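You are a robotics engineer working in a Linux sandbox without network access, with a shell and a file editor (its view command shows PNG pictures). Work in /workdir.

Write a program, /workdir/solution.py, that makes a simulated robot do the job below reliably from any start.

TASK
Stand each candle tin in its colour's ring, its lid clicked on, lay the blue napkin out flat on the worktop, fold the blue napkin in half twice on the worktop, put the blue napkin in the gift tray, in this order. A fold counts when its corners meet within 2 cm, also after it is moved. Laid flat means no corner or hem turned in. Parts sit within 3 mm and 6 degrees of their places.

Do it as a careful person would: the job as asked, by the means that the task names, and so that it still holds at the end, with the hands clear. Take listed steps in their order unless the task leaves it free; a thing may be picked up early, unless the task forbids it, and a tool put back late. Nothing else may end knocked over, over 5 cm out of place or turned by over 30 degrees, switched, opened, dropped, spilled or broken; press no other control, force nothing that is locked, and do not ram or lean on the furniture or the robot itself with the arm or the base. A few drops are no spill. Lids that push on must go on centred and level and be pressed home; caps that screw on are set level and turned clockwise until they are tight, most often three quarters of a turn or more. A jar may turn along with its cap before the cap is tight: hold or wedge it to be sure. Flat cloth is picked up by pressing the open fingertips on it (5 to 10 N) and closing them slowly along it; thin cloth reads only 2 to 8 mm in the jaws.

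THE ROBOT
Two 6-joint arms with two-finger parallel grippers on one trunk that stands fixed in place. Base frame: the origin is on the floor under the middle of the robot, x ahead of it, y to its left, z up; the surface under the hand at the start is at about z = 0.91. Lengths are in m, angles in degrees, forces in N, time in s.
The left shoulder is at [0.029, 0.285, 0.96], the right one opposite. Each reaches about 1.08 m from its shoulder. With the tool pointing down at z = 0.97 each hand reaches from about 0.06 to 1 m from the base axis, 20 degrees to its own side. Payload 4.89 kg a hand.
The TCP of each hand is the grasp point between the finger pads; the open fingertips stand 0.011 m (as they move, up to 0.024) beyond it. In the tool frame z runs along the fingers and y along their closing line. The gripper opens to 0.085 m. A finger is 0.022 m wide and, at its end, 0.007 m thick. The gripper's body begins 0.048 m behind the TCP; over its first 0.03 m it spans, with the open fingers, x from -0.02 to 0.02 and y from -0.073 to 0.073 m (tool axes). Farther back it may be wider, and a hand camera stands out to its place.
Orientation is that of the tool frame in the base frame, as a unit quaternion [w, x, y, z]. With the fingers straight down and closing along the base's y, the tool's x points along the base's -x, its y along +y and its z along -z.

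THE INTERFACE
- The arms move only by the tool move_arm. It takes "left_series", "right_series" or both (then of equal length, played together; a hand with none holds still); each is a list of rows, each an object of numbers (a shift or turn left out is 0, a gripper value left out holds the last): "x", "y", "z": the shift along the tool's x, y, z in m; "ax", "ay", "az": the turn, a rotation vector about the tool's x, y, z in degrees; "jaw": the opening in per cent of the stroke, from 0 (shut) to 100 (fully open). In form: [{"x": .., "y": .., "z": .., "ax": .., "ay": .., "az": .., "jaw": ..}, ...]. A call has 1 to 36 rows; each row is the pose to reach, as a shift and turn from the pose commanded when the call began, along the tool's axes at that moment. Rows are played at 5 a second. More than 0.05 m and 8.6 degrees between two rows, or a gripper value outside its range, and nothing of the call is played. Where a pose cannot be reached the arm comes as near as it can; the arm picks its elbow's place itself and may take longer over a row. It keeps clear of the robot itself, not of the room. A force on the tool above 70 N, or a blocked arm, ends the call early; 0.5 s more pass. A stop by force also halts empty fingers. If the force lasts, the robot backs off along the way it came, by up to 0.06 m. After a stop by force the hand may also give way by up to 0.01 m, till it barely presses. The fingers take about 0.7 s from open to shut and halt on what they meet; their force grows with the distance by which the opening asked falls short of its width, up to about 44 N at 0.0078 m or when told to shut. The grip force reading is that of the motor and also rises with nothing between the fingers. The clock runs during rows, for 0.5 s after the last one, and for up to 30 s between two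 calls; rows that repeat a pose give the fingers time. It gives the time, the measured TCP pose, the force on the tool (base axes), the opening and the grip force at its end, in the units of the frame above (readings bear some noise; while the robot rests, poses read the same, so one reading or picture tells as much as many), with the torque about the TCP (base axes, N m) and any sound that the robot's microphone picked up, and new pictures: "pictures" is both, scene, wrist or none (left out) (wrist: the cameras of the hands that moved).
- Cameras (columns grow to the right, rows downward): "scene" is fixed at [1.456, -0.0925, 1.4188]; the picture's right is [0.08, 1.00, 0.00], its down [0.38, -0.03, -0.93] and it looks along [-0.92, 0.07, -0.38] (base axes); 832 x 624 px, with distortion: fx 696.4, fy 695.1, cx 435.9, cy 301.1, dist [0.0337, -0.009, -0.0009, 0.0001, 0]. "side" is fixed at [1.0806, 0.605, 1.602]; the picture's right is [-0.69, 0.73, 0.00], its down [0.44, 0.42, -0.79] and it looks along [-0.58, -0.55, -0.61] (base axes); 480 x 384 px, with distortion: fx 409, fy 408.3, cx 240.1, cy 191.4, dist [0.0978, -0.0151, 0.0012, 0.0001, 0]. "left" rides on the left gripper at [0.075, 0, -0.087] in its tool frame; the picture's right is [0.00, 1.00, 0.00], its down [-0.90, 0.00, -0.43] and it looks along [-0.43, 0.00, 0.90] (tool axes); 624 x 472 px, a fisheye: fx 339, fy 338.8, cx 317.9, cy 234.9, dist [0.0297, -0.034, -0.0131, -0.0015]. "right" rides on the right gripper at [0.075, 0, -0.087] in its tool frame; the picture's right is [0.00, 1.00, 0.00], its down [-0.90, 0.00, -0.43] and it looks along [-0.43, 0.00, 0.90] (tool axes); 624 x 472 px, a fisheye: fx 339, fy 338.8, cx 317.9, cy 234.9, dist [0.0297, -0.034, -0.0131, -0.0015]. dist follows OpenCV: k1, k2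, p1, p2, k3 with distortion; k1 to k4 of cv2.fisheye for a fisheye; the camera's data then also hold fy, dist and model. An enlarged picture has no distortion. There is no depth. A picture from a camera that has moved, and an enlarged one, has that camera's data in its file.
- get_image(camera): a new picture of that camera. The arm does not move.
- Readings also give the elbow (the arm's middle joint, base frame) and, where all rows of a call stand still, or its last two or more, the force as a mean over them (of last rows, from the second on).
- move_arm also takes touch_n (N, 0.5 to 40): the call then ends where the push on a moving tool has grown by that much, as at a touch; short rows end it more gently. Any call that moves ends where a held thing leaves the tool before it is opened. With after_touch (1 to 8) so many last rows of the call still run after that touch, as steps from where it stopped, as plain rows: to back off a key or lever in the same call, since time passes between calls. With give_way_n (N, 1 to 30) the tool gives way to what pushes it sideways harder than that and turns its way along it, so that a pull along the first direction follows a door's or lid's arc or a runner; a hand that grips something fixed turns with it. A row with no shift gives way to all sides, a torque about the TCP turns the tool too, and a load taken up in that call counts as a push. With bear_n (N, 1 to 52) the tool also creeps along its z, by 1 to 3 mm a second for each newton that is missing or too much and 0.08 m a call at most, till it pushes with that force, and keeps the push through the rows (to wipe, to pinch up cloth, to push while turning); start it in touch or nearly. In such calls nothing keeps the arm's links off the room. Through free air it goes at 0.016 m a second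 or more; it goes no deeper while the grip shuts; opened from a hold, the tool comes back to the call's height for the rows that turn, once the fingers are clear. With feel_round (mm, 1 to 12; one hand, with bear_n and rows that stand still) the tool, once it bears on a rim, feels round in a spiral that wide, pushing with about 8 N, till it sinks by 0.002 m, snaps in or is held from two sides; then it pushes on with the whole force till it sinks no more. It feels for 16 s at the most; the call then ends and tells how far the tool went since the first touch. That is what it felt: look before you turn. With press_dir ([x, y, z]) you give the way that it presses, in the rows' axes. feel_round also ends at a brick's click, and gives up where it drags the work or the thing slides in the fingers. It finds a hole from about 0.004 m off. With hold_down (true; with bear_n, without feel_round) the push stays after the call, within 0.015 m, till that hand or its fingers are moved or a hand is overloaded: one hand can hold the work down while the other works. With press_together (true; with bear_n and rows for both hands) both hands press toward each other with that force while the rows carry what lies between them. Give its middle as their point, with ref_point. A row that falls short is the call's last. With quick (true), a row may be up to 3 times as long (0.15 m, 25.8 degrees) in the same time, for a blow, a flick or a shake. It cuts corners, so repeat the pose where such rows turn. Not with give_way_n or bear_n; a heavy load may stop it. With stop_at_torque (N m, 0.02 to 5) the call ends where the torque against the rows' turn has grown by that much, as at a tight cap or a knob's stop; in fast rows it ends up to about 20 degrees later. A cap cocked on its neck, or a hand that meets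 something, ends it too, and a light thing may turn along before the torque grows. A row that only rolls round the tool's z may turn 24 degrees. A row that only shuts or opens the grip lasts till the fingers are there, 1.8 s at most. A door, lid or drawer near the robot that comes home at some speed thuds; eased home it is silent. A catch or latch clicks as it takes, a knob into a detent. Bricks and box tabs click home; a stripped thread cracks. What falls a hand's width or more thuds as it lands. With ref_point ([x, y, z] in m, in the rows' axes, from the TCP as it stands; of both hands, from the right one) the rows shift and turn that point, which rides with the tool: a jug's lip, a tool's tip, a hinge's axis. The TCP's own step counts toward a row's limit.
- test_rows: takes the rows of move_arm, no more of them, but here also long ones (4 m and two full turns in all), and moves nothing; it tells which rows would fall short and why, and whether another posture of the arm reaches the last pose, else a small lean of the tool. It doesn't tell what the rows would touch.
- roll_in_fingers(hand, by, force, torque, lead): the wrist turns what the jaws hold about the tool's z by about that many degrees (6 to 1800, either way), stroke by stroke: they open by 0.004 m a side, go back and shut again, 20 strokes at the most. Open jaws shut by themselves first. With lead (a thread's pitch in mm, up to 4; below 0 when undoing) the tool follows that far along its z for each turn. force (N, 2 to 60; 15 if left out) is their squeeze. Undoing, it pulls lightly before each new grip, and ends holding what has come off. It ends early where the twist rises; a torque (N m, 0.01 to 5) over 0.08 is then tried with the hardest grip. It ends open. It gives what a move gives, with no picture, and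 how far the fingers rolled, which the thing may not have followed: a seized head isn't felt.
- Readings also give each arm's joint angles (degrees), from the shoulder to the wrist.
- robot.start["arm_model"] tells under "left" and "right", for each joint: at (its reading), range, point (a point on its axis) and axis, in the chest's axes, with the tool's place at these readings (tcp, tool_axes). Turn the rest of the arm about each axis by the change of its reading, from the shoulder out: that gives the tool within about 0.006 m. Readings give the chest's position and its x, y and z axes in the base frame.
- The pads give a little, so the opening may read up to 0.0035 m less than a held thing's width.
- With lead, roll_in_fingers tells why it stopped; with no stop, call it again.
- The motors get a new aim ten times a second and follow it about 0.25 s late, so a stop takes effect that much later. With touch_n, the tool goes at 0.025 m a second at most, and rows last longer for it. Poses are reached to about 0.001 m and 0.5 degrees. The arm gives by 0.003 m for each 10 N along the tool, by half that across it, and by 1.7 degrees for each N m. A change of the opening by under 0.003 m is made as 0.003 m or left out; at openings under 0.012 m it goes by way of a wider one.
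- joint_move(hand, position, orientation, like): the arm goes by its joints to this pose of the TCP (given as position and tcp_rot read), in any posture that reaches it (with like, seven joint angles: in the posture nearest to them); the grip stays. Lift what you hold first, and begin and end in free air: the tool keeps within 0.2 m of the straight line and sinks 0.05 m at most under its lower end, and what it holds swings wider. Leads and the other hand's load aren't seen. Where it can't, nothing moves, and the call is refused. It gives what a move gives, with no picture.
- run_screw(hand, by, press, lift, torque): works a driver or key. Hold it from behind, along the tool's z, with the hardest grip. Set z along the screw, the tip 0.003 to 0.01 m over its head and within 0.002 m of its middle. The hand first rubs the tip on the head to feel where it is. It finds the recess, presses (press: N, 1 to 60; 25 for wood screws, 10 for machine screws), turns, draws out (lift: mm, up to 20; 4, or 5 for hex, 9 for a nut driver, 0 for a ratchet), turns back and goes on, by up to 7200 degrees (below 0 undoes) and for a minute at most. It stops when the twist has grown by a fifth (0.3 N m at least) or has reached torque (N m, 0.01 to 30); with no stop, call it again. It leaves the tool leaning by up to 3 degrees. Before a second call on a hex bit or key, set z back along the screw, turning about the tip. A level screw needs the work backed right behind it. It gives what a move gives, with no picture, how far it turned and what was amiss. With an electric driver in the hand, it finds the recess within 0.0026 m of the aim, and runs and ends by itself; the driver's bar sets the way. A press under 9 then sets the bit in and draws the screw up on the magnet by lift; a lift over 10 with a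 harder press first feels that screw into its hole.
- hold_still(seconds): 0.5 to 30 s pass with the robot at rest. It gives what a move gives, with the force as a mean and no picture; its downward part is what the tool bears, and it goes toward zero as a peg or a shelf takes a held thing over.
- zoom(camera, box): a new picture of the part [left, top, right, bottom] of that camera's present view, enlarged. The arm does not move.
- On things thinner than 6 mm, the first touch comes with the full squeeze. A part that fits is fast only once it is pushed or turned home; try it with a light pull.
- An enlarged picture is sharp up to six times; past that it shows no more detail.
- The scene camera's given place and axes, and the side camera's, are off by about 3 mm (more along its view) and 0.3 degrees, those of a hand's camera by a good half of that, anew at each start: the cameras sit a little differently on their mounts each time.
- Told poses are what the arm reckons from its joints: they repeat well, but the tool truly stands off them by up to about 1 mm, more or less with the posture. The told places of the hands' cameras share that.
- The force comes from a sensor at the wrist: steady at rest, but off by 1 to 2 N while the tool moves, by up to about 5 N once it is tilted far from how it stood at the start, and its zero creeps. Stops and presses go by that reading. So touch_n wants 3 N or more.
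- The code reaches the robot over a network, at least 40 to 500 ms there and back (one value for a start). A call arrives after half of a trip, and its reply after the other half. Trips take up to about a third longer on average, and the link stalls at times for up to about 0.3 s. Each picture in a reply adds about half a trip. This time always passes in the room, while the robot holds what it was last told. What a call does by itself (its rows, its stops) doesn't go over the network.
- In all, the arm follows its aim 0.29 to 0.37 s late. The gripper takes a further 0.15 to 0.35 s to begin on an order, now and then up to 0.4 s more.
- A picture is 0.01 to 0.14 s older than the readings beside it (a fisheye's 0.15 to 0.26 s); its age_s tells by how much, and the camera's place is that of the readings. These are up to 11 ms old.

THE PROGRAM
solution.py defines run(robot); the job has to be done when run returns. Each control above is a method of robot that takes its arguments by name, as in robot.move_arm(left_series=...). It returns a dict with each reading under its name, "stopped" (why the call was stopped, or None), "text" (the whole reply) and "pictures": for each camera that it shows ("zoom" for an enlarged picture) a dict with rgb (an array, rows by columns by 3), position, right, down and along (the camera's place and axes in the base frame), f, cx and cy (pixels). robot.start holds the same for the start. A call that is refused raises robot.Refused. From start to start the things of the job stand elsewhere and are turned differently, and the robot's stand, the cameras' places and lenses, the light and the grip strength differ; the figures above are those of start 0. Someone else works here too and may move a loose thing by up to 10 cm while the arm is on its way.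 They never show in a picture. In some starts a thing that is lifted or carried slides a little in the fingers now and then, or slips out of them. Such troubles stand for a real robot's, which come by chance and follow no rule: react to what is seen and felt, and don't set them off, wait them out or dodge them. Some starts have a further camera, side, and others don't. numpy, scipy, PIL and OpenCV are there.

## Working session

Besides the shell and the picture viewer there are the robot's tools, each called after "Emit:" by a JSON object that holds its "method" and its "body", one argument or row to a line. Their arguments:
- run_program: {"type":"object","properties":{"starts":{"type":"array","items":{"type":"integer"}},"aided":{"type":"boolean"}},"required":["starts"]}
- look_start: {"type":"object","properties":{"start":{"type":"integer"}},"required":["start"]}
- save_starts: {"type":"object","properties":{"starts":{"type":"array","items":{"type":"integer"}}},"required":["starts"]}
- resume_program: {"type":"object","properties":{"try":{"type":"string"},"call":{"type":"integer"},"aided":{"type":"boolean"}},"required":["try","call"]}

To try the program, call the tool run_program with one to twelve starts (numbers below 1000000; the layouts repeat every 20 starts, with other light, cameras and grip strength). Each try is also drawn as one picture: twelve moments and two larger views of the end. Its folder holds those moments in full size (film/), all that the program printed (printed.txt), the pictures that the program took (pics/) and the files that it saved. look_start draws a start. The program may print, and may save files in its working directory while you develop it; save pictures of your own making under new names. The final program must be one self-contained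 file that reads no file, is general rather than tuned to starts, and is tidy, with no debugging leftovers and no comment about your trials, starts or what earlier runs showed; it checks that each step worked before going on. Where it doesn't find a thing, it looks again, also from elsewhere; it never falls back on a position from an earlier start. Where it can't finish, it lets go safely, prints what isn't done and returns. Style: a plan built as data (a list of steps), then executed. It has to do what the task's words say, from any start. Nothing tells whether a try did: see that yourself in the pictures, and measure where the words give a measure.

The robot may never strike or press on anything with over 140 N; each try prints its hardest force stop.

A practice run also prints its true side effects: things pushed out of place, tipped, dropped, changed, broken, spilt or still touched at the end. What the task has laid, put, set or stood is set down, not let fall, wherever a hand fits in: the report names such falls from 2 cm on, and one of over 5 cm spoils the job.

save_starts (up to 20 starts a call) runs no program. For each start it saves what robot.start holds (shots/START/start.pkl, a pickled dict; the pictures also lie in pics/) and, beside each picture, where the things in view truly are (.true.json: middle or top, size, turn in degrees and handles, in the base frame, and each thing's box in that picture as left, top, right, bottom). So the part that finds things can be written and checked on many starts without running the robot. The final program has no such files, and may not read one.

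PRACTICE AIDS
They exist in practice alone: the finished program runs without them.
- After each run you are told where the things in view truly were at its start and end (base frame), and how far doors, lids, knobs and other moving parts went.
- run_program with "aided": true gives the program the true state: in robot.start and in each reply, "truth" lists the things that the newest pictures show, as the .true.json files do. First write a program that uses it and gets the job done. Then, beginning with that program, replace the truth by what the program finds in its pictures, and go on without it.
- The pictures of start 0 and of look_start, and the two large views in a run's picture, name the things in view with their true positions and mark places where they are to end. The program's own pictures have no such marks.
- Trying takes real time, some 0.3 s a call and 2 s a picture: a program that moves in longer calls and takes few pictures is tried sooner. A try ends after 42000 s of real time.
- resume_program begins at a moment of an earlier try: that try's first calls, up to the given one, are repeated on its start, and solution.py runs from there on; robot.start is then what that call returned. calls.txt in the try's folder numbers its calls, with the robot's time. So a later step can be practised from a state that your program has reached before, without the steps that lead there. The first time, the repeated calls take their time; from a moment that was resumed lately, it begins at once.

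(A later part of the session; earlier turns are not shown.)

```bash
cd /workdir && cat src/g_napkin.py
```

```text
# ---------------------------------------------------------------- the napkin: looking and holding

OVERHANG = 0.015  # how far the napkin's end stands over the worktop's edge to be gripped
SCOOP = -60  # lean of a hand that grips it there
ABREAST = 0.05  # half the distance between two hands that hold one end of the folded napkin
CLOSE = 0.063  # half the least distance between two upright hands
EVEN, REACHING = (12, 12), (2, 25)  # how far the left and the right one then lean away from the other

# Length and breadth of the napkin's blue as seen from above, and how far an outline may be off them.
Form = namedtuple('Form', 'long short slack blunt bulge')
FLAT = Form(0.288, 0.285, 0.012, 0.0085, 0.018)
DOG_EARED = Form(0.288, 0.283, 0.014, 0.035, 0.03)
DOUBLED = Form(0.283, 0.142, 0.014, 0.013, 0.014)
QUARTERED = Form(0.147, 0.145, 0.015, 0.02, 0.014)


def lane(bench):
    """y of the middle of the strip of worktop on which the napkin is worked."""
    return bench.tray[1] - 0.475


def bed(bench):
    """The middle of the napkin's place in the tray."""
    return bench.tray + turned(NAPKIN_BED, bench.tray_turn)


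def look_at_napkin(bench, xy=None, height=0.42):
    """Finds the napkin and looks at it from straight above."""
    home = np.array([bench.edge + 0.16, lane(bench)])
    for guess in (home if xy is None else xy, home + [0, 0.22], home - [0, 0.25], home + [0.18, 0]):
        for _ in range(3):
            pic = bench.look_down('left' if guess[1] > -0.08 else 'right', guess, height)
            view = TopView(pic, guess, 0.3, TABLE + 0.002)
            mask = blue(view) * (view.xy[..., 0] > bench.edge - 0.06)
            points = outline(view, mask)
            if points is None:
                break
            cloth = Cloth(view, mask, points)
            LOGCLOTH(cloth)
            if apart(cloth.centre, guess) < 0.06:
                return cloth
            guess = cloth.centre
    raise Trouble('the napkin is not to be seen')


def lies_as(cloth, form):
    """Whether the outline is a clean rectangle of this form."""
    short, long = sorted((cloth.sides[:2] + cloth.sides[2:]) / 2)
    return (cloth.blunt.max() < form.blunt and cloth.bulge < form.bulge
            and np.abs(cloth.sides[:2] - cloth.sides[2:]).max() < 0.02
            and max(abs(long - form.long), abs(short - form.short)) < form.slack)


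def last_seen(bench):
    """The napkin as the step before left it or, after a trouble, as it is now."""
    cloth, bench.cloth = bench.cloth or look_at_napkin(bench), None
    return cloth


def pair(middle, height, half, turn=0.0, lean=0.0, yaw=None, width=0.0, splay=(0, 0)):
    """Both hands, half from the middle on either side, leaning about the line between them.
    Their cameras are on the outside, unless a yaw is given for both."""
    return {hand: within_reach(hand, by_tips(at(middle + turned([0, side * half], turn), TABLE + height),
                                             width, turn + (yaw or -90 * side), turned([0, lean], turn), outward))
            for (hand, side), outward in zip(SIDE.items(), splay)}


def pair_of(left, right):
    """Middle, half distance and turn of two spots."""
    return (left + right) / 2, apart(left, right) / 2, heading(turned(left - right, -90))


def go_through(arms, stations, **options):
    return arms.go({hand: [station[hand] for station in stations] for hand in stations[0]}, **options)


def part(arms, xy, splay):
    """Takes the two hands up over xy and away from each other."""
    go_through(arms, [pair(xy, 0.16, ABREAST, lean=-30, splay=splay), pair([xy[0], min(xy[1], 0.1)], 0.18, 0.2, lean=-20)])


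def come_down(bench, spots, width):
    """Brings the fingertips of the hands just over their spots on the worktop, given as (xy, yaw)."""
    arms = bench.arms
    close = len(spots) == 2 and apart(*(xy for xy, _ in spots.values())) < 2 * CLOSE
    goals = {hand: within_reach(hand, by_tips(at(xy, TABLE + 0.004 + 0.002 * close), width, yaw, splay=EVEN[0] * close))
             for hand, (xy, yaw) in spots.items()}
    above = {hand: within_reach(hand, shifted(goal, z=0.06)) for hand, goal in goals.items()}
    if len(goals) == 1:
        bench.travel(*next(iter(above.items())), width=width)
    else:
        arms.go({hand: [within_reach(hand, shifted(p, y=0.08 * SIDE[hand] * close, z=SAFE + 0.03 - p[2])), p]
                 for hand, p in above.items()}, width=width)
    arms.move({hand: shifted(goal, z=0.015) for hand, goal in goals.items()}, step=0.02)
    arms.move(goals, step=0.008)


def holds_cloth(arms, hand, least=0.0006, most=0.0135):
    return least < arms.width(hand) < most


def check_held(arms, hands=HANDS):
    LOG('held', [(arms.width(h), arms.state[h + '_finger_force'], np.round(arms.force(h), 1).tolist()) for h in hands])
    if not all(holds_cloth(arms, hand) for hand in hands):
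        raise Trouble('the cloth slipped out of the fingers')


def pinch(bench, spots, width):
    """Presses the open fingertips on the cloth and closes them along it."""
    arms = bench.arms
    come_down(bench, spots, width)
    widths = [width, width, *np.linspace(width, 0, 6), 0, 0]
    arms.play({hand: [(arms.aim[hand], w) for w in widths] for hand in spots}, bear_n=7)
    arms.move({hand: shifted(arms.measured(hand), z=0.002) for hand in spots}, width=0.0, rest=2)
    LOG('held', [(arms.width(h), arms.state[h + '_finger_force'], np.round(arms.force(h), 1).tolist()) for h in spots])
    if not all(holds_cloth(arms, hand, least=0.00135) for hand in spots):
        raise Trouble('the fingers did not take the cloth')


def pull_taut(arms, place, half):
    """Draws the hands apart till the cloth between them is taut; place gives their poses for a half distance."""
    arms.move(place(half), step=0.004, touch_n=3)
    check_held(arms)
    tips = [arms.measured(h)[:3] + attitude(arms.measured(h)).apply([0, 0, fingertips(0)]) for h in HANDS]
    return apart(*tips) / 2 - 0.0015


def lift_off(arms, hands):
    """Lifts the fingertips off the cloth, and the hands away from each other."""
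    arms.go({hand: [within_reach(hand, shifted(arms.aim[hand], z=0.04)),
                    within_reach(hand, shifted(raised(arms.aim[hand], SAFE), y=0.06 * SIDE[hand]))] for hand in hands})


def slide(bench, cloth, shifts):
    """Draws the left and the right side of the napkin along x, with fingertips pressed on its leading end."""
    arms, ahead = bench.arms, np.mean(shifts) > 0
    spots = {}
    for hand, k, shift in zip(HANDS, (3, 2) if ahead else (0, 1), shifts):
        xy = cloth.nearest(cloth.corners[k]) + turned([-0.03 if ahead else 0.03, -0.02 * SIDE[hand]], cloth.turn)
        spots[hand] = (np.array([max(xy[0], bench.edge + 0.014 - min(shift, 0)), xy[1]]), -90 * SIDE[hand])
    if spots['left'][0][1] - spots['right'][0][1] < 0.09:
        spots = {'left': (cloth.heart, 0)}
    come_down(bench, spots, 0.026)
    ends = {hand: shifted(arms.aim[hand], shift, 0.001 * SIDE[hand]) for hand, shift in zip(spots, shifts)}
    arms.play({hand: [(arms.aim[hand], None)] * 2 for hand in spots}, bear_n=7)
    arms.move({hand: within_reach(hand, raised(end, arms.aim[hand][2])) for hand, end in ends.items()},
              step=0.01, rest=1, bear_n=7)
    lift_off(arms, spots)
    return look_at_napkin(bench, cloth.centre + [np.mean(shifts), 0])


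def open_corner(bench, cloth, k):
    """Holds the napkin down with one hand. The other sweeps a turned-up corner outward, just clear of
    the cloth under it, and presses it flat."""
    arms, corner, depth = bench.arms, cloth.corners[k], cloth.blunt[k]
    sweeper, holder = HANDS if k in (0, 3) else HANDS[::-1]
    out, run = unit(corner - cloth.centre), 0.024 + 2 * depth
    yaw = (heading(out) + 90) % 180 - 90 - 90 * SIDE[sweeper]
    come_down(bench, {sweeper: (corner - run * out, yaw), holder: (corner - 0.28 * out, -90 * SIDE[holder])}, 0.0)
    arms.bear(holder, 8, hold_down=True)
    arms.bear(sweeper, 4, rows=2)
    clear = shifted(arms.measured(sweeper), z=0.003)
    arms.move({sweeper: clear}, rest=1)
    LOG('clear', np.round(arms.measured(sweeper) - clear, 4)[2], arms.force(sweeper))
    arms.move({sweeper: within_reach(sweeper, shifted(clear, *(run - depth / 2) * out))}, step=0.006, touch_n=5)
    LOG('swept', k, arms.force(sweeper), arms.force(holder))
    arms.bear(sweeper, 10, rows=12)
    lift_off(arms, HANDS)
    return look_at_napkin(bench, cloth.centre)


def lay_down(bench, hands):
    """Trails the cloth that these hands hold down onto the middle of the worktop."""
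    arms = bench.arms
    height = max(np.mean([arms.aim[hand][2] for hand in hands]) - TABLE, 0.1)
    for other in set(HANDS) - set(hands):
        arms.move({other: [raised(arms.aim[other], TABLE + height), pose((0.5, lane(bench) + 0.45 * SIDE[other], 1.2))]})
    x, y = np.mean([arms.aim[hand][:2] for hand in hands], axis=0)
    end = bench.edge + 0.08
    for place in ((x, y, height), (end + 0.7 * height, lane(bench), height), (end, lane(bench), 0.04)):
        shift = np.add(place, [0, 0, TABLE]) - np.mean([arms.aim[hand][:3] for hand in hands], axis=0)
        arms.move({hand: within_reach(hand, shifted(arms.aim[hand], *shift)) for hand in hands}, step=0.03)
    bench.hem_faces = (1, 0)


# ---------------------------------------------------------------- the napkin: laying it flat

def fetch_back(bench, cloth):
    """Picks the napkin up by its middle and lays it down anew on the free part of the worktop."""
    arms, bench.misses = bench.arms, 0
    pinch(bench, {'left': (cloth.heart, -90)}, 0.04)
    arms.go({'left': within_reach('left', raised(arms.aim['left'], TABLE + 0.3))}, step=0.03)
    lay_down(bench, ['left'])
    arms.grip(['left'], 0.03)


def all_on_top(bench, cloth):
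    """Draws the napkin in till none of it hangs over the worktop's edge."""
    for _ in range(3):
        if cloth.points[:, 0].min() > bench.edge + 0.003:
            break
        spread = cloth.area > 0.7 * NAPKIN ** 2
        shifts = bench.edge + NAPKIN + 0.024 - cloth.corners[[3, 2], 0]
        cloth = slide(bench, cloth, np.maximum(shifts, 0.01) if spread else (0.07, 0.07))
    return cloth


def shake_out(bench, cloth, upper_layer=False):
    """Lifts the napkin by the ends of a hem, draws it taut and trails it over the worktop.
    A whole hem is let go just beyond the edge, where it drops open.
    Gives the napkin as it then lies, and whether it was held by its very corners."""
    arms, y = bench.arms, lane(bench)
    corners = sorted(find_hem(cloth.view, cloth.mask, bench.hem_faces), key=lambda corner: -corner.xy[1])
    depth = 0.041 if upper_layer else (0.011, 0.016, 0.021)[bench.misses % 3]
    spots = {hand: (c.xy + 0.011 * c.along + depth * c.inward, heading(turned(c.along, 90 * SIDE[hand])) - 90 * SIDE[hand])
             for hand, c in zip(HANDS, corners)}
    LOG('hem', spots)
    bench.misses += 1
    pinch(bench, spots, 0.032)
    bench.misses = 0
    middle, half, turn = pair_of(*(xy for xy, _ in spots.values()))
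    arms.go({hand: within_reach(hand, shifted(arms.aim[hand], z=0.06)) for hand in HANDS}, step=0.03)
    high, splay = np.array([bench.edge + 0.2, y]), EVEN if half < CLOSE else (0, 0)
    go_through(arms, [pair(middle + (high - middle) * t, 0.08 + 0.215 * t, half, turn * (1 - t), -20 * t, splay=splay)
                      for t in (0.3, 0.65, 1)], step=0.04)
    FAIL('drop', bench)
    check_held(arms)
    half = pull_taut(arms, lambda h: pair(high, 0.295, h, lean=-20, splay=splay), 0.145)
    LOG('half', half)
    bench.hem_faces = (1, 0)
    end = bench.edge + (0 if 0.1 < half < 0.139 and not upper_layer else 0.06)
    way = ((0.32, 0.29, -35), (0.32, 0.285, -35), (0.28, 0.225, -30), (0.12, 0.05, -5), (0.03, 0.01, 0), (-0.008, 0.006, 0))
    go_through(arms, [pair([min(end + x, bench.edge + 0.32), y], z, half, lean=lean, splay=splay)
                      for x, z, lean in way], step=0.03)
    check_held(arms)
    arms.go(pair([end - 0.02, y], 0.006, half, splay=splay), width=0.03, rest=2)
    go_through(arms, [pair([end - 0.02, y], 0.12, half, splay=splay), pair([end, y], 0.13, max(half, 0.13))])
    return all_on_top(bench, look_at_napkin(bench, np.array([bench.edge + 0.13, y]))), half > 0.1255


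def lay_flat(bench):
    cloth = look_at_napkin(bench)
    if cloth.centre[1] > bed(bench)[1] - 0.12 or bench.misses > 3:
        fetch_back(bench, cloth)
        cloth = look_at_napkin(bench)
    cloth = all_on_top(bench, cloth)
    if 0.42 < cloth.area / NAPKIN ** 2 < 0.6 and not bench.misses:  # it lies in two layers
        cloth, _ = shake_out(bench, cloth, upper_layer=True)
    cloth, by_corners = shake_out(bench, cloth)
    if lies_as(cloth, FLAT) and not by_corners:  # a corner that was tucked under the fingers keeps a kink
        bench.hem_faces = (-1, 0)
        cloth, _ = shake_out(bench, cloth)
    for k in range(4):
        if lies_as(cloth, DOG_EARED) and cloth.blunt[k] > FLAT.blunt:
            cloth = all_on_top(bench, open_corner(bench, cloth, k))
    if not lies_as(cloth, FLAT) or cloth.points[:, 0].min() < bench.edge:
        if cloth.area > 0.8 * NAPKIN ** 2:
            tucked_under = lies_as(cloth, DOG_EARED) and cloth.blunt[2:].max() > FLAT.blunt
            bench.hem_faces = (1, 0) if tucked_under else (-1, 0)
        raise Trouble('it does not lie flat yet')
    bench.cloth = cloth


# ---------------------------------------------------------------- the napkin: folding it and putting it in

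def near_end(bench, cloth, form):
    """The left and the right corner of the folded napkin's near end.
    An end that stands far over the edge droops, so the doubled napkin is also measured from its far end."""
    ends = cloth.corners[:2].copy()
    if form is DOUBLED:
        ends[:, 0] = np.minimum(ends[:, 0] - STRIPE * (not bench.white_far),
                                cloth.corners[[3, 2], 0] + STRIPE * bench.white_far - NAPKIN - 0.002)
    return ends


def end_at_edge(bench, cloth, form):
    """Checks the napkin's folded form, and slides it till its near end stands the right way over the edge."""
    for _ in range(4):
        over = bench.edge - near_end(bench, cloth, form)[:, 0]
        LOG('near end', np.round(over, 4), bench.white_far)
        in_shape = lies_as(cloth, form)
        if in_shape and over.min() > 0.004 and over.max() < 0.027 and 0.01 < over.mean() < 0.023:
            return cloth
        drooping = (over.max() > 0.022 and abs(cloth.sides[2] - form.short) < form.slack
                    and cloth.area > 0.75 * form.long * form.short)
        if not (in_shape or drooping) or np.abs(over).max() > 0.12 or cloth.sides[1] < cloth.sides[0] - 0.03:
            break
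        cloth = slide(bench, cloth, over - OVERHANG if in_shape else over - 0.012)
    raise Rumpled('it does not lie neatly folded at the edge')


def fold_once(bench):
    """Lifts the napkin along its middle line and lays it down doubled, one end over the worktop's edge."""
    arms, cloth = bench.arms, last_seen(bench)
    if not lies_as(cloth, FLAT):
        raise Rumpled('it does not lie flat any more')
    left, right = cloth.middle_of(3), cloth.middle_of(1)
    across, inset = unit(left - right), 0.012
    white_left = cloth.whiteness(3) > cloth.whiteness(1)
    left, right = left + across * (STRIPE * white_left - inset), right - across * (STRIPE * (not white_left) - inset)
    bench.hem_faces, bench.white_far = (-1, 0), white_left
    pinch(bench, {'left': (left, heading(across)), 'right': (right, heading(across))}, 0.034)
    middle, half, turn = pair_of(left, right)

    def hanging(xy, half, turn):
        return pair(xy, 0.17, half, turn, yaw=90)

    arms.go(hanging(middle, half, turn), step=0.025)
    half = pull_taut(arms, lambda h: hanging(middle, h, turn), half + 0.008)
    LOG('half', half, white_left, cloth.whiteness(3), cloth.whiteness(1))
    crease = np.array([bench.edge - OVERHANG + NAPKIN / 2, min(lane(bench) + 0.11, 0.125)])

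    def along(run, z, lean):
        return pair(crease + [0, run], z, half, -90, lean, yaw=90)

    start = crease - [0, 0.22]
    go_through(arms, [hanging(middle + (start - middle) * t, half, turn - (90 + turn) * t)
                      for t in np.linspace(0, 1, 9)[1:]], rest=2)
    check_held(arms)
    TRUE(bench, 'f1hang')
    way = ((-0.22, 0.142, 0), (-0.15, 0.119, -10), (-0.1, 0.083, -20), (-0.05, 0.035, -35), (0, 0.012, -35))
    go_through(arms, [along(*stop) for stop in way], step=0.02)
    check_held(arms)
    TRUE(bench, 'f1held')
    bench.hem_faces = (0, -1)
    arms.go(along(0, 0.016, -35), width=max(map(arms.width, HANDS)) + 0.012, rest=2)
    go_through(arms, [along(0.025, 0.03, -35), along(0.025, 0.09, -20)], step=0.015)
    arms.go({hand: pose((bench.edge + 0.1, 0.22 * SIDE[hand], SAFE + 0.07)) for hand in HANDS})
    bench.cloth = end_at_edge(bench, look_at_napkin(bench, crease - [0, 0.07]), DOUBLED)
    FAIL('f1', bench)


def grip_overhang(bench, y, splay):
    """Takes all layers of the end that stands over the worktop's edge between the fingers of both hands."""
    arms = bench.arms

    def lower_tips(run, z, width):
        middle = np.array([run, z]) + turned([width / 2, 0], -SCOOP)
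        return pair([bench.edge + middle[0], y], middle[1], ABREAST, lean=SCOOP, width=width, splay=splay)

    above = [pair([bench.edge + 0.05, y], 0.16, half, lean=-20, width=0.06, splay=splay) for half in (0.17, ABREAST)]
    go_through(arms, above + [lower_tips(-0.045, 0.03, 0.06)], width=0.06)
    go_through(arms, [lower_tips(-0.042, -0.036, 0.06), lower_tips(-0.022, -0.036, 0.06)], step=0.02)
    arms.move(lower_tips(-0.008, -0.036, 0.06), step=0.005, touch_n=8)
    rise = [(z, w, w) for z, w in zip(np.linspace(-0.032, -0.008, 6), np.linspace(0.055, 0.03, 6))]
    rise += [(-0.008, 0.03, w) for w in (0.03, 0.02, 0.01, 0, 0, 0, 0)]
    arms.play({hand: [(lower_tips(-0.008, z, w)[hand], opening) for z, w, opening in rise] for hand in HANDS})
    LOG('held', [(arms.width(h), arms.state[h + '_finger_force'], np.round(arms.force(h), 1).tolist()) for h in HANDS])
    if not all(holds_cloth(arms, hand, 0.0012, 0.008) for hand in HANDS):
        arms.grip(HANDS, 0.03, rows=4)
        go_through(arms, [lower_tips(-0.05, -0.008, 0.03), lower_tips(-0.05, 0.04, 0.03)], step=0.01)
        part(arms, [bench.edge + 0.05, y], splay)
        raise Trouble('the fingers did not take its end cleanly')


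def fold_again(bench):
    """Draws the doubled napkin over the edge by one end till the other end stands over it, and lays end on end."""
    arms, cloth = bench.arms, last_seen(bench)
    if lies_as(cloth, QUARTERED):
        bench.cloth = cloth
        return
    cloth = end_at_edge(bench, cloth, DOUBLED)
    left, right = near_end(bench, cloth, DOUBLED)
    half, askew = apart(left, right) / 2, stripe_turn(cloth.view, cloth.mask)
    end = left - turned([0, half], askew)
    grip_overhang(bench, end[1], EVEN)
    TRUE(bench, 'f2grip')
    bench.white_far = not bench.white_far
    bite = bench.edge + 0.001 - end[0]
    flap = NAPKIN / 2 - bite
    y = min(lane(bench) + 0.08, 0.02)  # where both wrists have room in front of the trunk

    def along(run, z, lean, y=y):
        return pair([bench.edge - OVERHANG + run, y], z, ABREAST, lean=lean, splay=EVEN)

    def page(angle):
        return NAPKIN / 2 + flap * np.cos(np.radians(angle)), 0.012 + 0.8 * flap * np.sin(np.radians(angle))

    way = ((0.035, 0.05, -55), (0.06, 0.15, -35), (0.05, 0.25, -20), (0.03, 0.3, -15))
    go_through(arms, [along(*stop, end[1]) for stop in way] + [along(-0.04, 0.3, -15)], step=0.03, rest=3)
    check_held(arms)
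    way = ((-0.04, 0.24, -10), (0.03, 0.2, -5), (0.12, 0.14, 0), (0.21, 0.06, 15), (NAPKIN - bite - 0.005, 0.018, 20))
    go_through(arms, [along(*stop) for stop in way], step=0.02)
    check_held(arms)
    go_through(arms, [along(*page(angle), 20 - angle * 20 / 105) for angle in range(15, 106, 15)], step=0.02, rest=2)
    found = find_end(bench.eyes.picture('left'), np.array([bench.edge, y]))
    if not found:
        raise Rumpled('its other end is not to be seen')
    corner, turn = found
    TRUE(bench, 'f2up')
    base = corner - turned([STRIPE * (not bench.white_far) - 0.002, half + 0.0035], turn)
    LOG('base', np.round(base - [bench.edge, y], 4), round(turn, 1), round(askew, 1), np.round(base, 4), 'bite', round(bite, 4), 'edge', round(bench.edge, 4))

    def over_base(run, z, lean, width=0.0):
        return pair(base + turned([run, 0], turn), z, ABREAST, turn - askew, lean, width=width, splay=EVEN)

    go_through(arms, [over_base(*page(angle), SCOOP * min((angle - 105) / 60, 1))
                      for angle in range(120, 181, 15)], step=0.02)
    check_held(arms)
    TRUE(bench, 'f2held')
    gap = max(map(arms.width, HANDS)) + 0.01
    arms.go(over_base(bite, 0.01 + gap / 2, SCOOP, gap), width=gap, rest=3)
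    TRUE(bench, 'f2open')
    go_through(arms, [over_base(-0.022, 0.008 + gap / 2, SCOOP, gap), over_base(-0.025, 0.05, -40, gap)], step=0.01)
    TRUE(bench, 'f2out')
    part(arms, [bench.edge + 0.05, y], EVEN)
    bench.cloth = end_at_edge(bench, look_at_napkin(bench, base + [NAPKIN / 4, 0], 0.3), QUARTERED)
    FAIL('f2', bench)


def lies_in_tray(bench, cloth):
    return apart(cloth.centre, bed(bench)) < 0.03 and lies_as(cloth, QUARTERED)


def put_in_tray(bench):
    """Grips all layers of the folded napkin, carries it to the tray and lays it in, creased side first."""
    arms, cloth = bench.arms, last_seen(bench)
    if lies_in_tray(bench, cloth):
        return
    bench.survey_tray()
    (x, y), _, askew = pair_of(*near_end(bench, end_at_edge(bench, cloth, QUARTERED), QUARTERED))
    grip_overhang(bench, y, REACHING)

    def in_bed(run, z, lean, width=0.0):
        return pair(bed(bench) + turned([run + bench.edge - OVERHANG - x, 0], bench.tray_turn), TRAY_FLOOR - TABLE + z,
                    ABREAST, bench.tray_turn - askew, lean, width=width, splay=REACHING)

    lift = ((0.015, 0.05, -55), (0.05, 0.13, -50), (0.07, 0.19, -50))
    go_through(arms, [pair([bench.edge + run, y], z, ABREAST, lean=lean, splay=REACHING) for run, z, lean in lift]
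               + [in_bed(0.03, 0.185, -50), in_bed(0.061, 0.16, -50)], step=0.025, rest=3)
    check_held(arms)
    way = ((0.061, 0.13, -50), (0.034, 0.11, -50), (0.002, 0.085, -50), (-0.026, 0.055, -45), (-0.044, 0.028, -40),
           (-0.048, 0.016, -35), (-0.054, 0.016, -35))
    go_through(arms, [in_bed(*stop) for stop in way], step=0.012)
    check_held(arms)
    gap = max(map(arms.width, HANDS)) + 0.013
    arms.go(in_bed(-0.055, 0.02, -35, gap), width=gap, rest=3)
    go_through(arms, [in_bed(-0.073, 0.042, -35, gap), in_bed(-0.08, 0.1, -35, gap)], step=0.01)
    part(arms, bed(bench) - [0.06, 0], REACHING)
    FAIL('tray', bench)
    if not lies_in_tray(bench, look_at_napkin(bench, bed(bench), 0.3)):
        raise Rumpled('it does not lie folded in its place')
```

```bash
cd /workdir && cat src/a_head.py src/d_arms.py src/e_bench.py src/z_run.py
```

```text
"""Pack the gift tray: tins into their rings, lids on, napkin flattened, folded twice and put in."""
import itertools
from collections import namedtuple

import cv2
import numpy as np
from scipy import ndimage, optimize
from scipy.spatial.transform import Rotation

TABLE = 0.91
HANDS = ('left', 'right')
SIDE = {'left': 1, 'right': -1}

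# A round thing: its height, its outer radius, and its visible edges as (radius, depth under its top).
Shape = namedtuple('Shape', 'height radius edges')
TIN = Shape(0.034, 0.025, ((0.0241, 0.0), (0.0250, 0.0)))
LID = Shape(0.012, 0.028, ((0.0261, 0.0), (0.0275, 0.0013)))
RING = Shape(0.008, 0.030, ((0.0298, 0.0), (0.0272, 0.0), (0.0259, 0.008)))
COLOURS = {'teal': (-0.6, 0.0), 'orange': (0.2, -0.8), 'purple': (0.2, 0.6), 'pink': (0.2, 0.1)}  # as tints
NAPKIN = 0.29  # its side
STRIPE = 0.007  # width of its white stripes; one of them runs along an edge

# The gift tray, from the middle of its four rings.
SLOTS = np.array([[-0.048, -0.037], [-0.048, 0.037], [0.048, -0.037], [0.048, 0.037]])
NAPKIN_BED = np.array([0.0, -0.173])
TRAY_HALF = 0.103
TRAY_FLOOR = TABLE + 0.005
RING_TOP = TRAY_FLOOR + RING.height
TIN_TOP = TRAY_FLOOR + TIN.height
LID_TOP = TIN_TOP + 0.002


class Trouble(Exception):
    """A step did not work out."""


class Rumpled(Trouble):
    """The napkin is out of shape and has to be laid flat again."""


def unit(v):
    v = np.asarray(v, float)
    return v / np.linalg.norm(v)


def apart(a, b):
    """Distance on the worktop."""
    return float(np.hypot(a[0] - b[0], a[1] - b[1]))


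def at(xy, z):
    return np.array([xy[0], xy[1], z], float)


def heading(v):
    return float(np.degrees(np.arctan2(v[1], v[0])))


def turned(v, degrees):
    c, s = np.cos(np.radians(degrees)), np.sin(np.radians(degrees))
    return np.asarray(v, float) @ np.array([[c, s], [-s, c]])


# ---------------------------------------------------------------- arms and cameras

DOWN = Rotation.from_quat([0, 1, 0, 0])
STROKE = 0.085
STRAIGHT = 0.81  # the most that upper arm and forearm may span


def pose(xyz, yaw=0.0, lean=(0.0, 0.0)):
    """A tool pose: the TCP, the turn about the upright, and the lean about base x and y, in degrees."""
    return np.array([*xyz, yaw, *lean], float)


def attitude(p):
    return Rotation.from_rotvec([p[4], p[5], 0], degrees=True) * Rotation.from_euler('z', p[3], degrees=True) * DOWN


def posed(xyz, rotation, near):
    """The pose with this attitude, its turn about the upright taken next to near."""
    turn = rotation * DOWN.inv()
    yaw = np.degrees(2 * np.arctan2(*turn.as_quat()[2:]))
    lean = (turn * Rotation.from_euler('z', -yaw, degrees=True)).as_rotvec(degrees=True)
    return pose(xyz, (yaw - near + 180) % 360 - 180 + near, lean[:2])


def shifted(p, x=0.0, y=0.0, z=0.0):
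    return p + [x, y, z, 0, 0, 0]


def raised(p, z):
    return shifted(p, z=z - p[2])


def fingertips(width):
    """How far the fingertips stand beyond the TCP at this opening."""
    return 0.011 + 0.057 * (np.sqrt(1 - (width / 0.114 - 0.087) ** 2) - 0.755)


def shoulder(hand):
    return np.array([0.06, 0.42 * SIDE[hand]])


def span(hand, p):
    """Distance from the shoulder joint to the wrist joint at this pose."""
    along = attitude(p).apply([0, 0, 1.0])
    wrist = p[:3] - 0.242 * along - at(shoulder(hand), 0.96)
    swing = np.arctan2(wrist[1], wrist[0]) + SIDE[hand] * np.arcsin(0.134 / np.hypot(wrist[0], wrist[1]))
    ahead, across = np.array([[np.cos(swing), np.sin(swing), 0], [-np.sin(swing), np.cos(swing), 0]])
    wrist = wrist - 0.1 * unit(np.cross(along, across))
    return np.hypot(wrist @ ahead, wrist[2])


def reaches(hand, *poses, spare=0.0):
    return all(span(hand, p) < STRAIGHT - spare for p in poses)


def by_tips(tips, width, yaw, lean=(0.0, 0.0), splay=0.0):
    """The pose that has the point midway between the fingertips at tips.
    Splay tilts the hand toward its camera and leaves the pads in their planes."""
    p = posed(tips, attitude(pose(tips, yaw, lean)) * Rotation.from_euler('y', -splay, degrees=True), yaw)
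    return shifted(p, *-attitude(p).apply([0, 0, fingertips(width)]))


def within_reach(hand, p):
    """The pose, leaning away from the shoulder as far as it has to for the arm to get there."""
    outward = unit(p[:2] - shoulder(hand))
    leaning = (p + [0, 0, 0, 0, outward[1] * lean, -outward[0] * lean] for lean in range(0, 46, 3))
    return next((q for q in leaning if reaches(hand, q)), p)


class Arms:
    """Moves the arms through poses in the base frame and keeps track of the poses last commanded."""

    def __init__(self, robot):
        self.robot = robot
        self.state = dict(robot.start)
        self.clicks = 0  # how many have been heard
        self.aim = {hand: pose((0, 0, 0)) for hand in HANDS}
        self.aim = {hand: self.measured(hand) for hand in HANDS}

    def measured(self, hand):
        w, x, y, z = self.state[hand + '_tcp_rot']
        return posed(self.state[hand + '_position'], Rotation.from_quat([x, y, z, w]), self.aim[hand][3])

    def width(self, hand):
        return self.state[hand + '_width']

    def force(self, hand):
        return np.array(self.state[hand + '_contact_force'], float)

    def _play(self, paths, options):
        """One call of move_arm; paths gives each hand's (pose, opening) for every row."""
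        series = {}
        for hand, path in paths.items():
            back = attitude(self.aim[hand]).inv()
            series[hand + '_series'] = rows = []
            for p, width in path:
                values = [*back.apply(p[:3] - self.aim[hand][:3]), *(back * attitude(p)).as_rotvec(degrees=True)]
                rows.append(dict(zip(('x', 'y', 'z', 'ax', 'ay', 'az'), map(float, values))))
                if width is not None:
                    rows[-1]['jaw'] = float(np.clip(100 * width / STROKE, 0, 100))
        reply = self.robot.move_arm(**series, **options)
        self.state.update(reply)
        self.clicks += any('heard' in line and ('snap' in line or 'click' in line) for line in reply['text'].split('\n'))
        for hand, path in paths.items():
            now, meant = self.measured(hand), path[-1][0]
            if 'feel_round' not in options:
                turn, give = attitude(now), [0.00015, 0.00015, 0.00045 if 'bear_n' in options else 0.0003]
                now[:3] -= turn.apply(turn.inv().apply(self.force(hand)) * give)
            if reply['stopped'] or 'bear_n' in options or np.linalg.norm((now - meant)[:3]) > 0.004:
                self.aim[hand] = now
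            elif not np.allclose(meant, self.aim[hand]):
                self.aim[hand] = (now + meant) / 2
        return reply

    def short(self, goals):
        return any(np.linalg.norm((self.aim[hand] - goal)[:3]) > 0.01 for hand, goal in goals.items())

    def play(self, paths, **options):
        """Plays the rows in as few calls as may be, and gives the last reply."""
        count, first = max(map(len, paths.values())), 0
        paths = {hand: path + path[-1:] * (count - len(path)) for hand, path in paths.items()}
        while True:
            last = min(first + 36, count)
            while any(np.abs(p - self.aim[hand])[3:].sum() > 170 for hand in paths for p, _ in paths[hand][first:last]):
                last -= 1
            reply = self._play({hand: path[first:last] for hand, path in paths.items()}, options)
            if reply['stopped'] or last == count or self.short({h: path[last - 1][0] for h, path in paths.items()}):
                return reply
            first = last

    def move(self, goals, step=0.045, width=None, rest=0, **options):
        """Takes each hand of goals through its pose or list of poses, in step with the other."""
        goals = {hand: np.atleast_2d(way) for hand, way in goals.items()}
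        now = {hand: self.aim[hand] for hand in goals}
        paths = {hand: [] for hand in goals}
        for leg in range(max(map(len, goals.values()))):
            moves = {hand: way[min(leg, len(way) - 1)] - now[hand] for hand, way in goals.items()}
            rows = int(max(max(np.linalg.norm(m[:3]) / step, (abs(m[3]) + np.hypot(*m[4:])) / 8)
                           for m in moves.values())) + 1
            for hand, m in moves.items():
                paths[hand] += [(now[hand] + m * (row + 1) / rows, width) for row in range(rows)]
                now[hand] = now[hand] + m
        return self.play({hand: path + path[-1:] * rest for hand, path in paths.items()}, **options)

    def go(self, goals, **options):
        """A move that nothing should stop."""
        reply = self.move(goals, **options)
        if reply['stopped']:
            raise Trouble(reply['stopped'].split(';')[0])
        if self.short({hand: np.atleast_2d(way)[-1] for hand, way in goals.items()}):
            raise Trouble('the arm did not get there')
        return reply

    def grip(self, hands, width, rows=3):
        return self.play({hand: [(self.aim[hand], width)] * rows for hand in hands})

    def bear(self, hand, force, rows=4, **options):
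        return self.play({hand: [(self.aim[hand], None)] * rows}, bear_n=force, **options)


class Eyes:
    """The hand cameras. Their pictures are given with the camera's place as calibrated."""

    def __init__(self, robot, arms):
        self.robot, self.arms = robot, arms
        self.error = {hand: np.zeros(3) for hand in HANDS}
        self.mount, self.sight, self.lens = {}, {}, {}
        for hand in HANDS:
            pic, p = self._as_arrays(robot.start['pictures'][hand]), arms.measured(hand)
            back = attitude(p).inv()
            self.mount[hand] = back.apply(pic['position'] - p[:3])
            self.sight[hand] = back.apply(unit(pic['along'] - 0.28 * pic['down']))  # middle of the view above the fingers
            self.lens[hand] = dict(pic, **{axis: back.apply(pic[axis]) for axis in ('right', 'down', 'along')})

    @staticmethod
    def _as_arrays(pic):
        return dict(pic, **{key: np.array(pic[key], float) for key in ('position', 'right', 'down', 'along')})

    def _corrected(self, hand, pic):
        pic = self._as_arrays(pic)
        pic['position'] += attitude(self.arms.measured(hand)).apply(self.error[hand])
        return pic

    def picture(self, hand):
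        return self._corrected(hand, self.robot.get_image(camera=hand)['pictures'][hand])

    def close_up(self, hand, point, half=0.045):
        """An enlarged picture of what lies within half of the point."""
        p, lens = self.arms.measured(hand), self.lens[hand]
        local = attitude(p).inv().apply(point - p[:3])
        size = np.array(lens['rgb'].shape[1::-1])
        r = min(half * lens['f'] / np.linalg.norm(local - self.mount[hand]), size[1] / 2 - 1)
        middle = np.clip(project(dict(lens, position=self.mount[hand]), local), r, size - r)
        box = [int(v) for v in (*(middle - r), *(middle + r))]
        return self._corrected(hand, self.robot.zoom(camera=hand, box=box)['pictures']['zoom'])

    def over(self, hand, xy, z, yaw):
        """The pose at TCP height z that has the camera straight over xy."""
        return pose(at(xy - attitude(pose((0, 0, 0), yaw)).apply(self.mount[hand])[:2], z), yaw)

    def viewpoint(self, hand, xy, height):
        """A pose within reach from which the camera, this high over the worktop, has xy in the middle of its view."""
        outward = unit(xy - shoulder(hand))
        for lean in range(0, 50, 5):
            p = pose((0, 0, 0), 0, (outward[1] * lean, -outward[0] * lean))
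            ray = attitude(p).apply(self.sight[hand])
            p[:3] = at(xy, TABLE) + ray * height / ray[2] - attitude(p).apply(self.mount[hand])
            if reaches(hand, p, spare=0.01):
                break
        return p


# ---------------------------------------------------------------- the bench

SAFE = 1.03  # TCP height at which empty fingers pass over everything in the work area


class Bench:
    """The robot, and what is known about the things on the worktop."""

    def __init__(self, robot):
        self.arms = Arms(robot)
        self.eyes = Eyes(robot, self.arms)
        self.tray, self.tray_turn = None, 0.0
        self.middle = None  # of the free part of the worktop, across
        self.edge = None  # x of the worktop's front edge
        self.ring_colours = ()
        self.filled = [False] * len(SLOTS)
        self.discs = []
        self.last_held = None  # the hand and the place at which the one now being dealt with was last held
        self.next_up = None  # one that was left at a known spot and is to be taken from there
        self.napkin = np.zeros((0, 2))
        self.cloth = None
        self.white_far = True  # whether the white edge is at the far end of the doubled napkin
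        self.misses = 0  # pinches in a row that did not take the hem
        self.hem_faces = (0, 0)  # the way that the napkin's loose hem was left, if known

    def slots(self):
        return self.tray + turned(SLOTS, self.tray_turn)

    def travel(self, hand, goal, **options):
        """Takes an empty hand to the goal over the top of things, the other hand out of its way."""
        other = HANDS[hand == 'left']
        ways = {hand: goal}
        if SIDE[other] * (self.arms.aim[other][1] - goal[1]) < 0.4:
            y = SIDE[other] * max(SIDE[other] * goal[1] + 0.42, 0.35)
            ways[other] = pose((0.5, np.clip(y, -0.7, 0.7), 1.15))
        rising = {h: within_reach(h, raised(self.arms.aim[h], SAFE)) for h in ways if self.arms.aim[h][2] < SAFE - 0.025}
        if rising:
            self.arms.go(rising)
        self.arms.go(ways, rest=1, **options)

    def look_down(self, hand, xy, height):
        self.travel(hand, self.eyes.viewpoint(hand, xy, height), width=STROKE)
        return self.eyes.picture(hand)

    def survey_tray(self):
        """Finds the tray's rings, looking from further places if need be."""
        first = np.array([0.6, 0.45]) if self.tray is None else self.tray
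        for offset in ((0, 0), (0, -0.2), (0.12, 0.15), (-0.12, 0)):
            pic = self.look_down('left', first + offset, 0.42)
            found = find_slots(pic, first + offset, 0.26, self.filled, self.tray_turn)
            if found:
                self.tray, self.tray_turn = found
                return pic
        raise Trouble('the gift tray is not to be seen')

    def is_loose(self, disc):
        """Whether the disc lies in the work area, and is neither an empty ring nor something put in its place."""
        x, y = disc.seen[:2] - [self.edge, self.tray[1]]
        in_place = any(apart(disc.top(TIN_TOP if full else RING_TOP), slot) < (0.012 if full else 0.008)
                       for slot, full in zip(self.slots(), self.filled))
        return -1.17 < y < 0.1 and 0 < x < (0.42 if y < -0.32 else 0.25) and not in_place

    def look_over(self, hand, xy):
        """Notes where the loose things round xy are, and gives the picture."""
        pic = self.look_down(hand, xy, 0.43)
        for disc in filter(self.is_loose, find_discs(pic, xy, (0.25, 0.36))):
            if all(apart(disc.seen, other.seen) > 0.035 for other in self.discs):
                self.discs.append(disc)
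        view = TopView(pic, (self.edge + 0.17, self.middle), 0.3, TABLE + 0.015, 0.002)
        cloth = outline(view, blue(view))
        if cloth is not None and abs(cloth[:, 1].mean() - xy[1]) < 0.4:
            self.napkin = cloth[::3]
        return pic

    def survey_discs(self, wanted):
        """Finds the loose tins and lids, from one place after another till wanted(discs) picks one."""
        x, y = self.edge + 0.17, self.middle
        places = [('right', (x, y - 0.3)), ('left', (x, y + 0.25)), ('right', (x + 0.08, y - 0.1)),
                  ('right', (x, y - 0.5)), ('left', self.tray)]
        self.discs = []
        for hand, xy in [self.last_held] + places if self.last_held else places:
            self.look_over(hand, xy)
            disc = wanted(self.discs)
            if disc:
                return disc
        raise Trouble('it is not to be seen')

    def room(self, points):
        """Free distance on the worktop round each point, up to the nearest tin, lid, napkin or tray."""
        points = np.atleast_2d(points)[:, :2]
        local = np.abs(turned(points - self.tray, -self.tray_turn) - [0, -0.097])
        gaps = [np.linalg.norm(np.maximum(local - [TRAY_HALF, 0.176], 0), axis=1)]
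        gaps += [np.linalg.norm(points - disc.seen[:2], axis=1) - LID.radius for disc in self.discs]
        if len(self.napkin):
            hull = cv2.convexHull(self.napkin.astype(np.float32))
            gaps.append([-cv2.pointPolygonTest(hull, tuple(map(float, p)), True) for p in points])
        return np.min(gaps, axis=0)

    def measure(self, hand, guess, shape, **options):
        """Top of the round thing near the guess, or None if there is none."""
        top, _, clarity = fit_circle(self.eyes.close_up(hand, guess), guess, shape, **options)
        return top if clarity > 0.4 else None

    def calibrate(self, hand, top, shape, yaws):
        """Finds the error in the camera's stated place from two opposite views of one round thing."""
        seen, turns = [], []
        for yaw in yaws:
            self.travel(hand, self.eyes.over(hand, top[:2], SAFE, yaw))
            seen.append(self.measure(hand, top, shape, reach=0.014, depth=0.012))
            turns.append(attitude(self.arms.measured(hand)).as_matrix()[:2, :2])
            if seen[-1] is None:
                raise Trouble('the thing to calibrate on has gone')
        error = np.append(np.linalg.solve(turns[0] - turns[1], (seen[1] - seen[0])[:2]), np.mean(seen, 0)[2] - top[2])
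        if np.linalg.norm(error) > 0.012:
            raise Trouble('the two views disagree')
        self.eyes.error[hand] += error


def get_bearings(bench):
    """Finds the tray, the colours of its rings and the worktop's edge, and calibrates the left camera."""
    bench.survey_tray()
    bench.calibrate('left', at(bench.slots()[0], RING_TOP), RING, (-90, 90))
    pic = bench.look_down('left', bench.tray, 0.24)
    found = find_slots(pic, bench.tray, 0.09, bench.filled, bench.tray_turn)
    if not found:
        raise Trouble('the gift tray has moved')
    bench.tray, bench.tray_turn = found
    tops = [fit_circle(pic, at(xy, RING_TOP), RING, depth=0.002)[0] for xy in bench.slots()]
    bench.ring_colours = ring_colours(pic, [top[:2] for top in tops])
    bench.middle = bench.tray[1] - 0.47
    beyond = np.array([bench.tray[0] - TRAY_HALF, bench.middle + 0.05])
    bench.edge = find_edge(bench.look_down('left', beyond + [0.06, 0], 0.4), beyond)


def calibrate_right(bench):
    def turns(disc):
        return [bench.eyes.over('right', disc.seen[:2], SAFE, yaw) for yaw in (-90, 90)]

    def tin_within_reach(discs):
        return min((d for d in discs if colour_of(d.shade) != 'pale'), default=None,
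                   key=lambda d: max(span('right', p) for p in turns(d)))

    bench.calibrate('right', bench.survey_discs(tin_within_reach).top(TABLE + TIN.height), TIN, (-90, 90))



# ---------------------------------------------------------------- the plan

Step = namedtuple('Step', 'outcome action arguments tries')
LAY_FLAT = Step('the napkin laid out flat', lay_flat, (), 15)
PLAN = [
    Step('the gift tray found', get_bearings, (), 3),
    Step('the right camera calibrated', calibrate_right, (), 3),
    *(Step(f'the {colour} tin stood in its ring', stand_tin, (colour,), 5) for colour in COLOURS),
    *(Step(f'the lid clicked onto the {colour} tin', close_tin, (colour,), 5) for colour in COLOURS),
    LAY_FLAT,
    Step('the napkin folded once', fold_once, (), 9),
    Step('the napkin folded twice', fold_again, (), 7),
    Step('the napkin put in the tray', put_in_tray, (), 7),
]


def recover(bench):
    """Puts down whatever is held, lifts the hands clear and forgets where the loose things were."""
    arms = bench.arms
    for hand in HANDS:
        if (holds(arms, hand, TIN) or holds(arms, hand, LID)) and arms.state[hand + '_finger_force'] > 10:
            if np.hypot(*arms.aim[hand][4:]) > 45:  # the arm has no room under a hand that lies so flat
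                high = raised(arms.aim[hand], SAFE + 0.05)
                arms.move({hand: [high, pose(high[:3], high[3])]})
            arms.move({hand: raised(arms.aim[hand], TABLE + 0.02)}, step=0.005, touch_n=4)
    holding = [hand for hand in HANDS if holds_cloth(arms, hand)]
    if any(arms.aim[hand][2] > TABLE + 0.05 for hand in holding):
        lay_down(bench, holding)
    for hand in HANDS:
        arms.grip([hand], min(arms.width(hand) + 0.02, STROKE))
    for hand in HANDS:
        if arms.aim[hand][2] < SAFE - 0.025:
            arms.move({hand: within_reach(hand, raised(arms.aim[hand], SAFE))})
    bench.discs, bench.cloth = [], None


def run(robot):
    bench, number, tried = Bench(robot), 0, [0] * len(PLAN)
    while number < len(PLAN) and tried[number] < PLAN[number].tries:
        step = PLAN[number]
        tried[number] += 1
        try:
            step.action(bench, *step.arguments)
            print('done:', step.outcome)
            number += 1
        except (Trouble, robot.Refused) as trouble:
            print(f'trouble with "{step.outcome}": {trouble}')
            recover(bench)
            if isinstance(trouble, Rumpled):
                number = PLAN.index(LAY_FLAT)
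    for step in PLAN[number:]:
        print('NOT DONE:', step.outcome)
```

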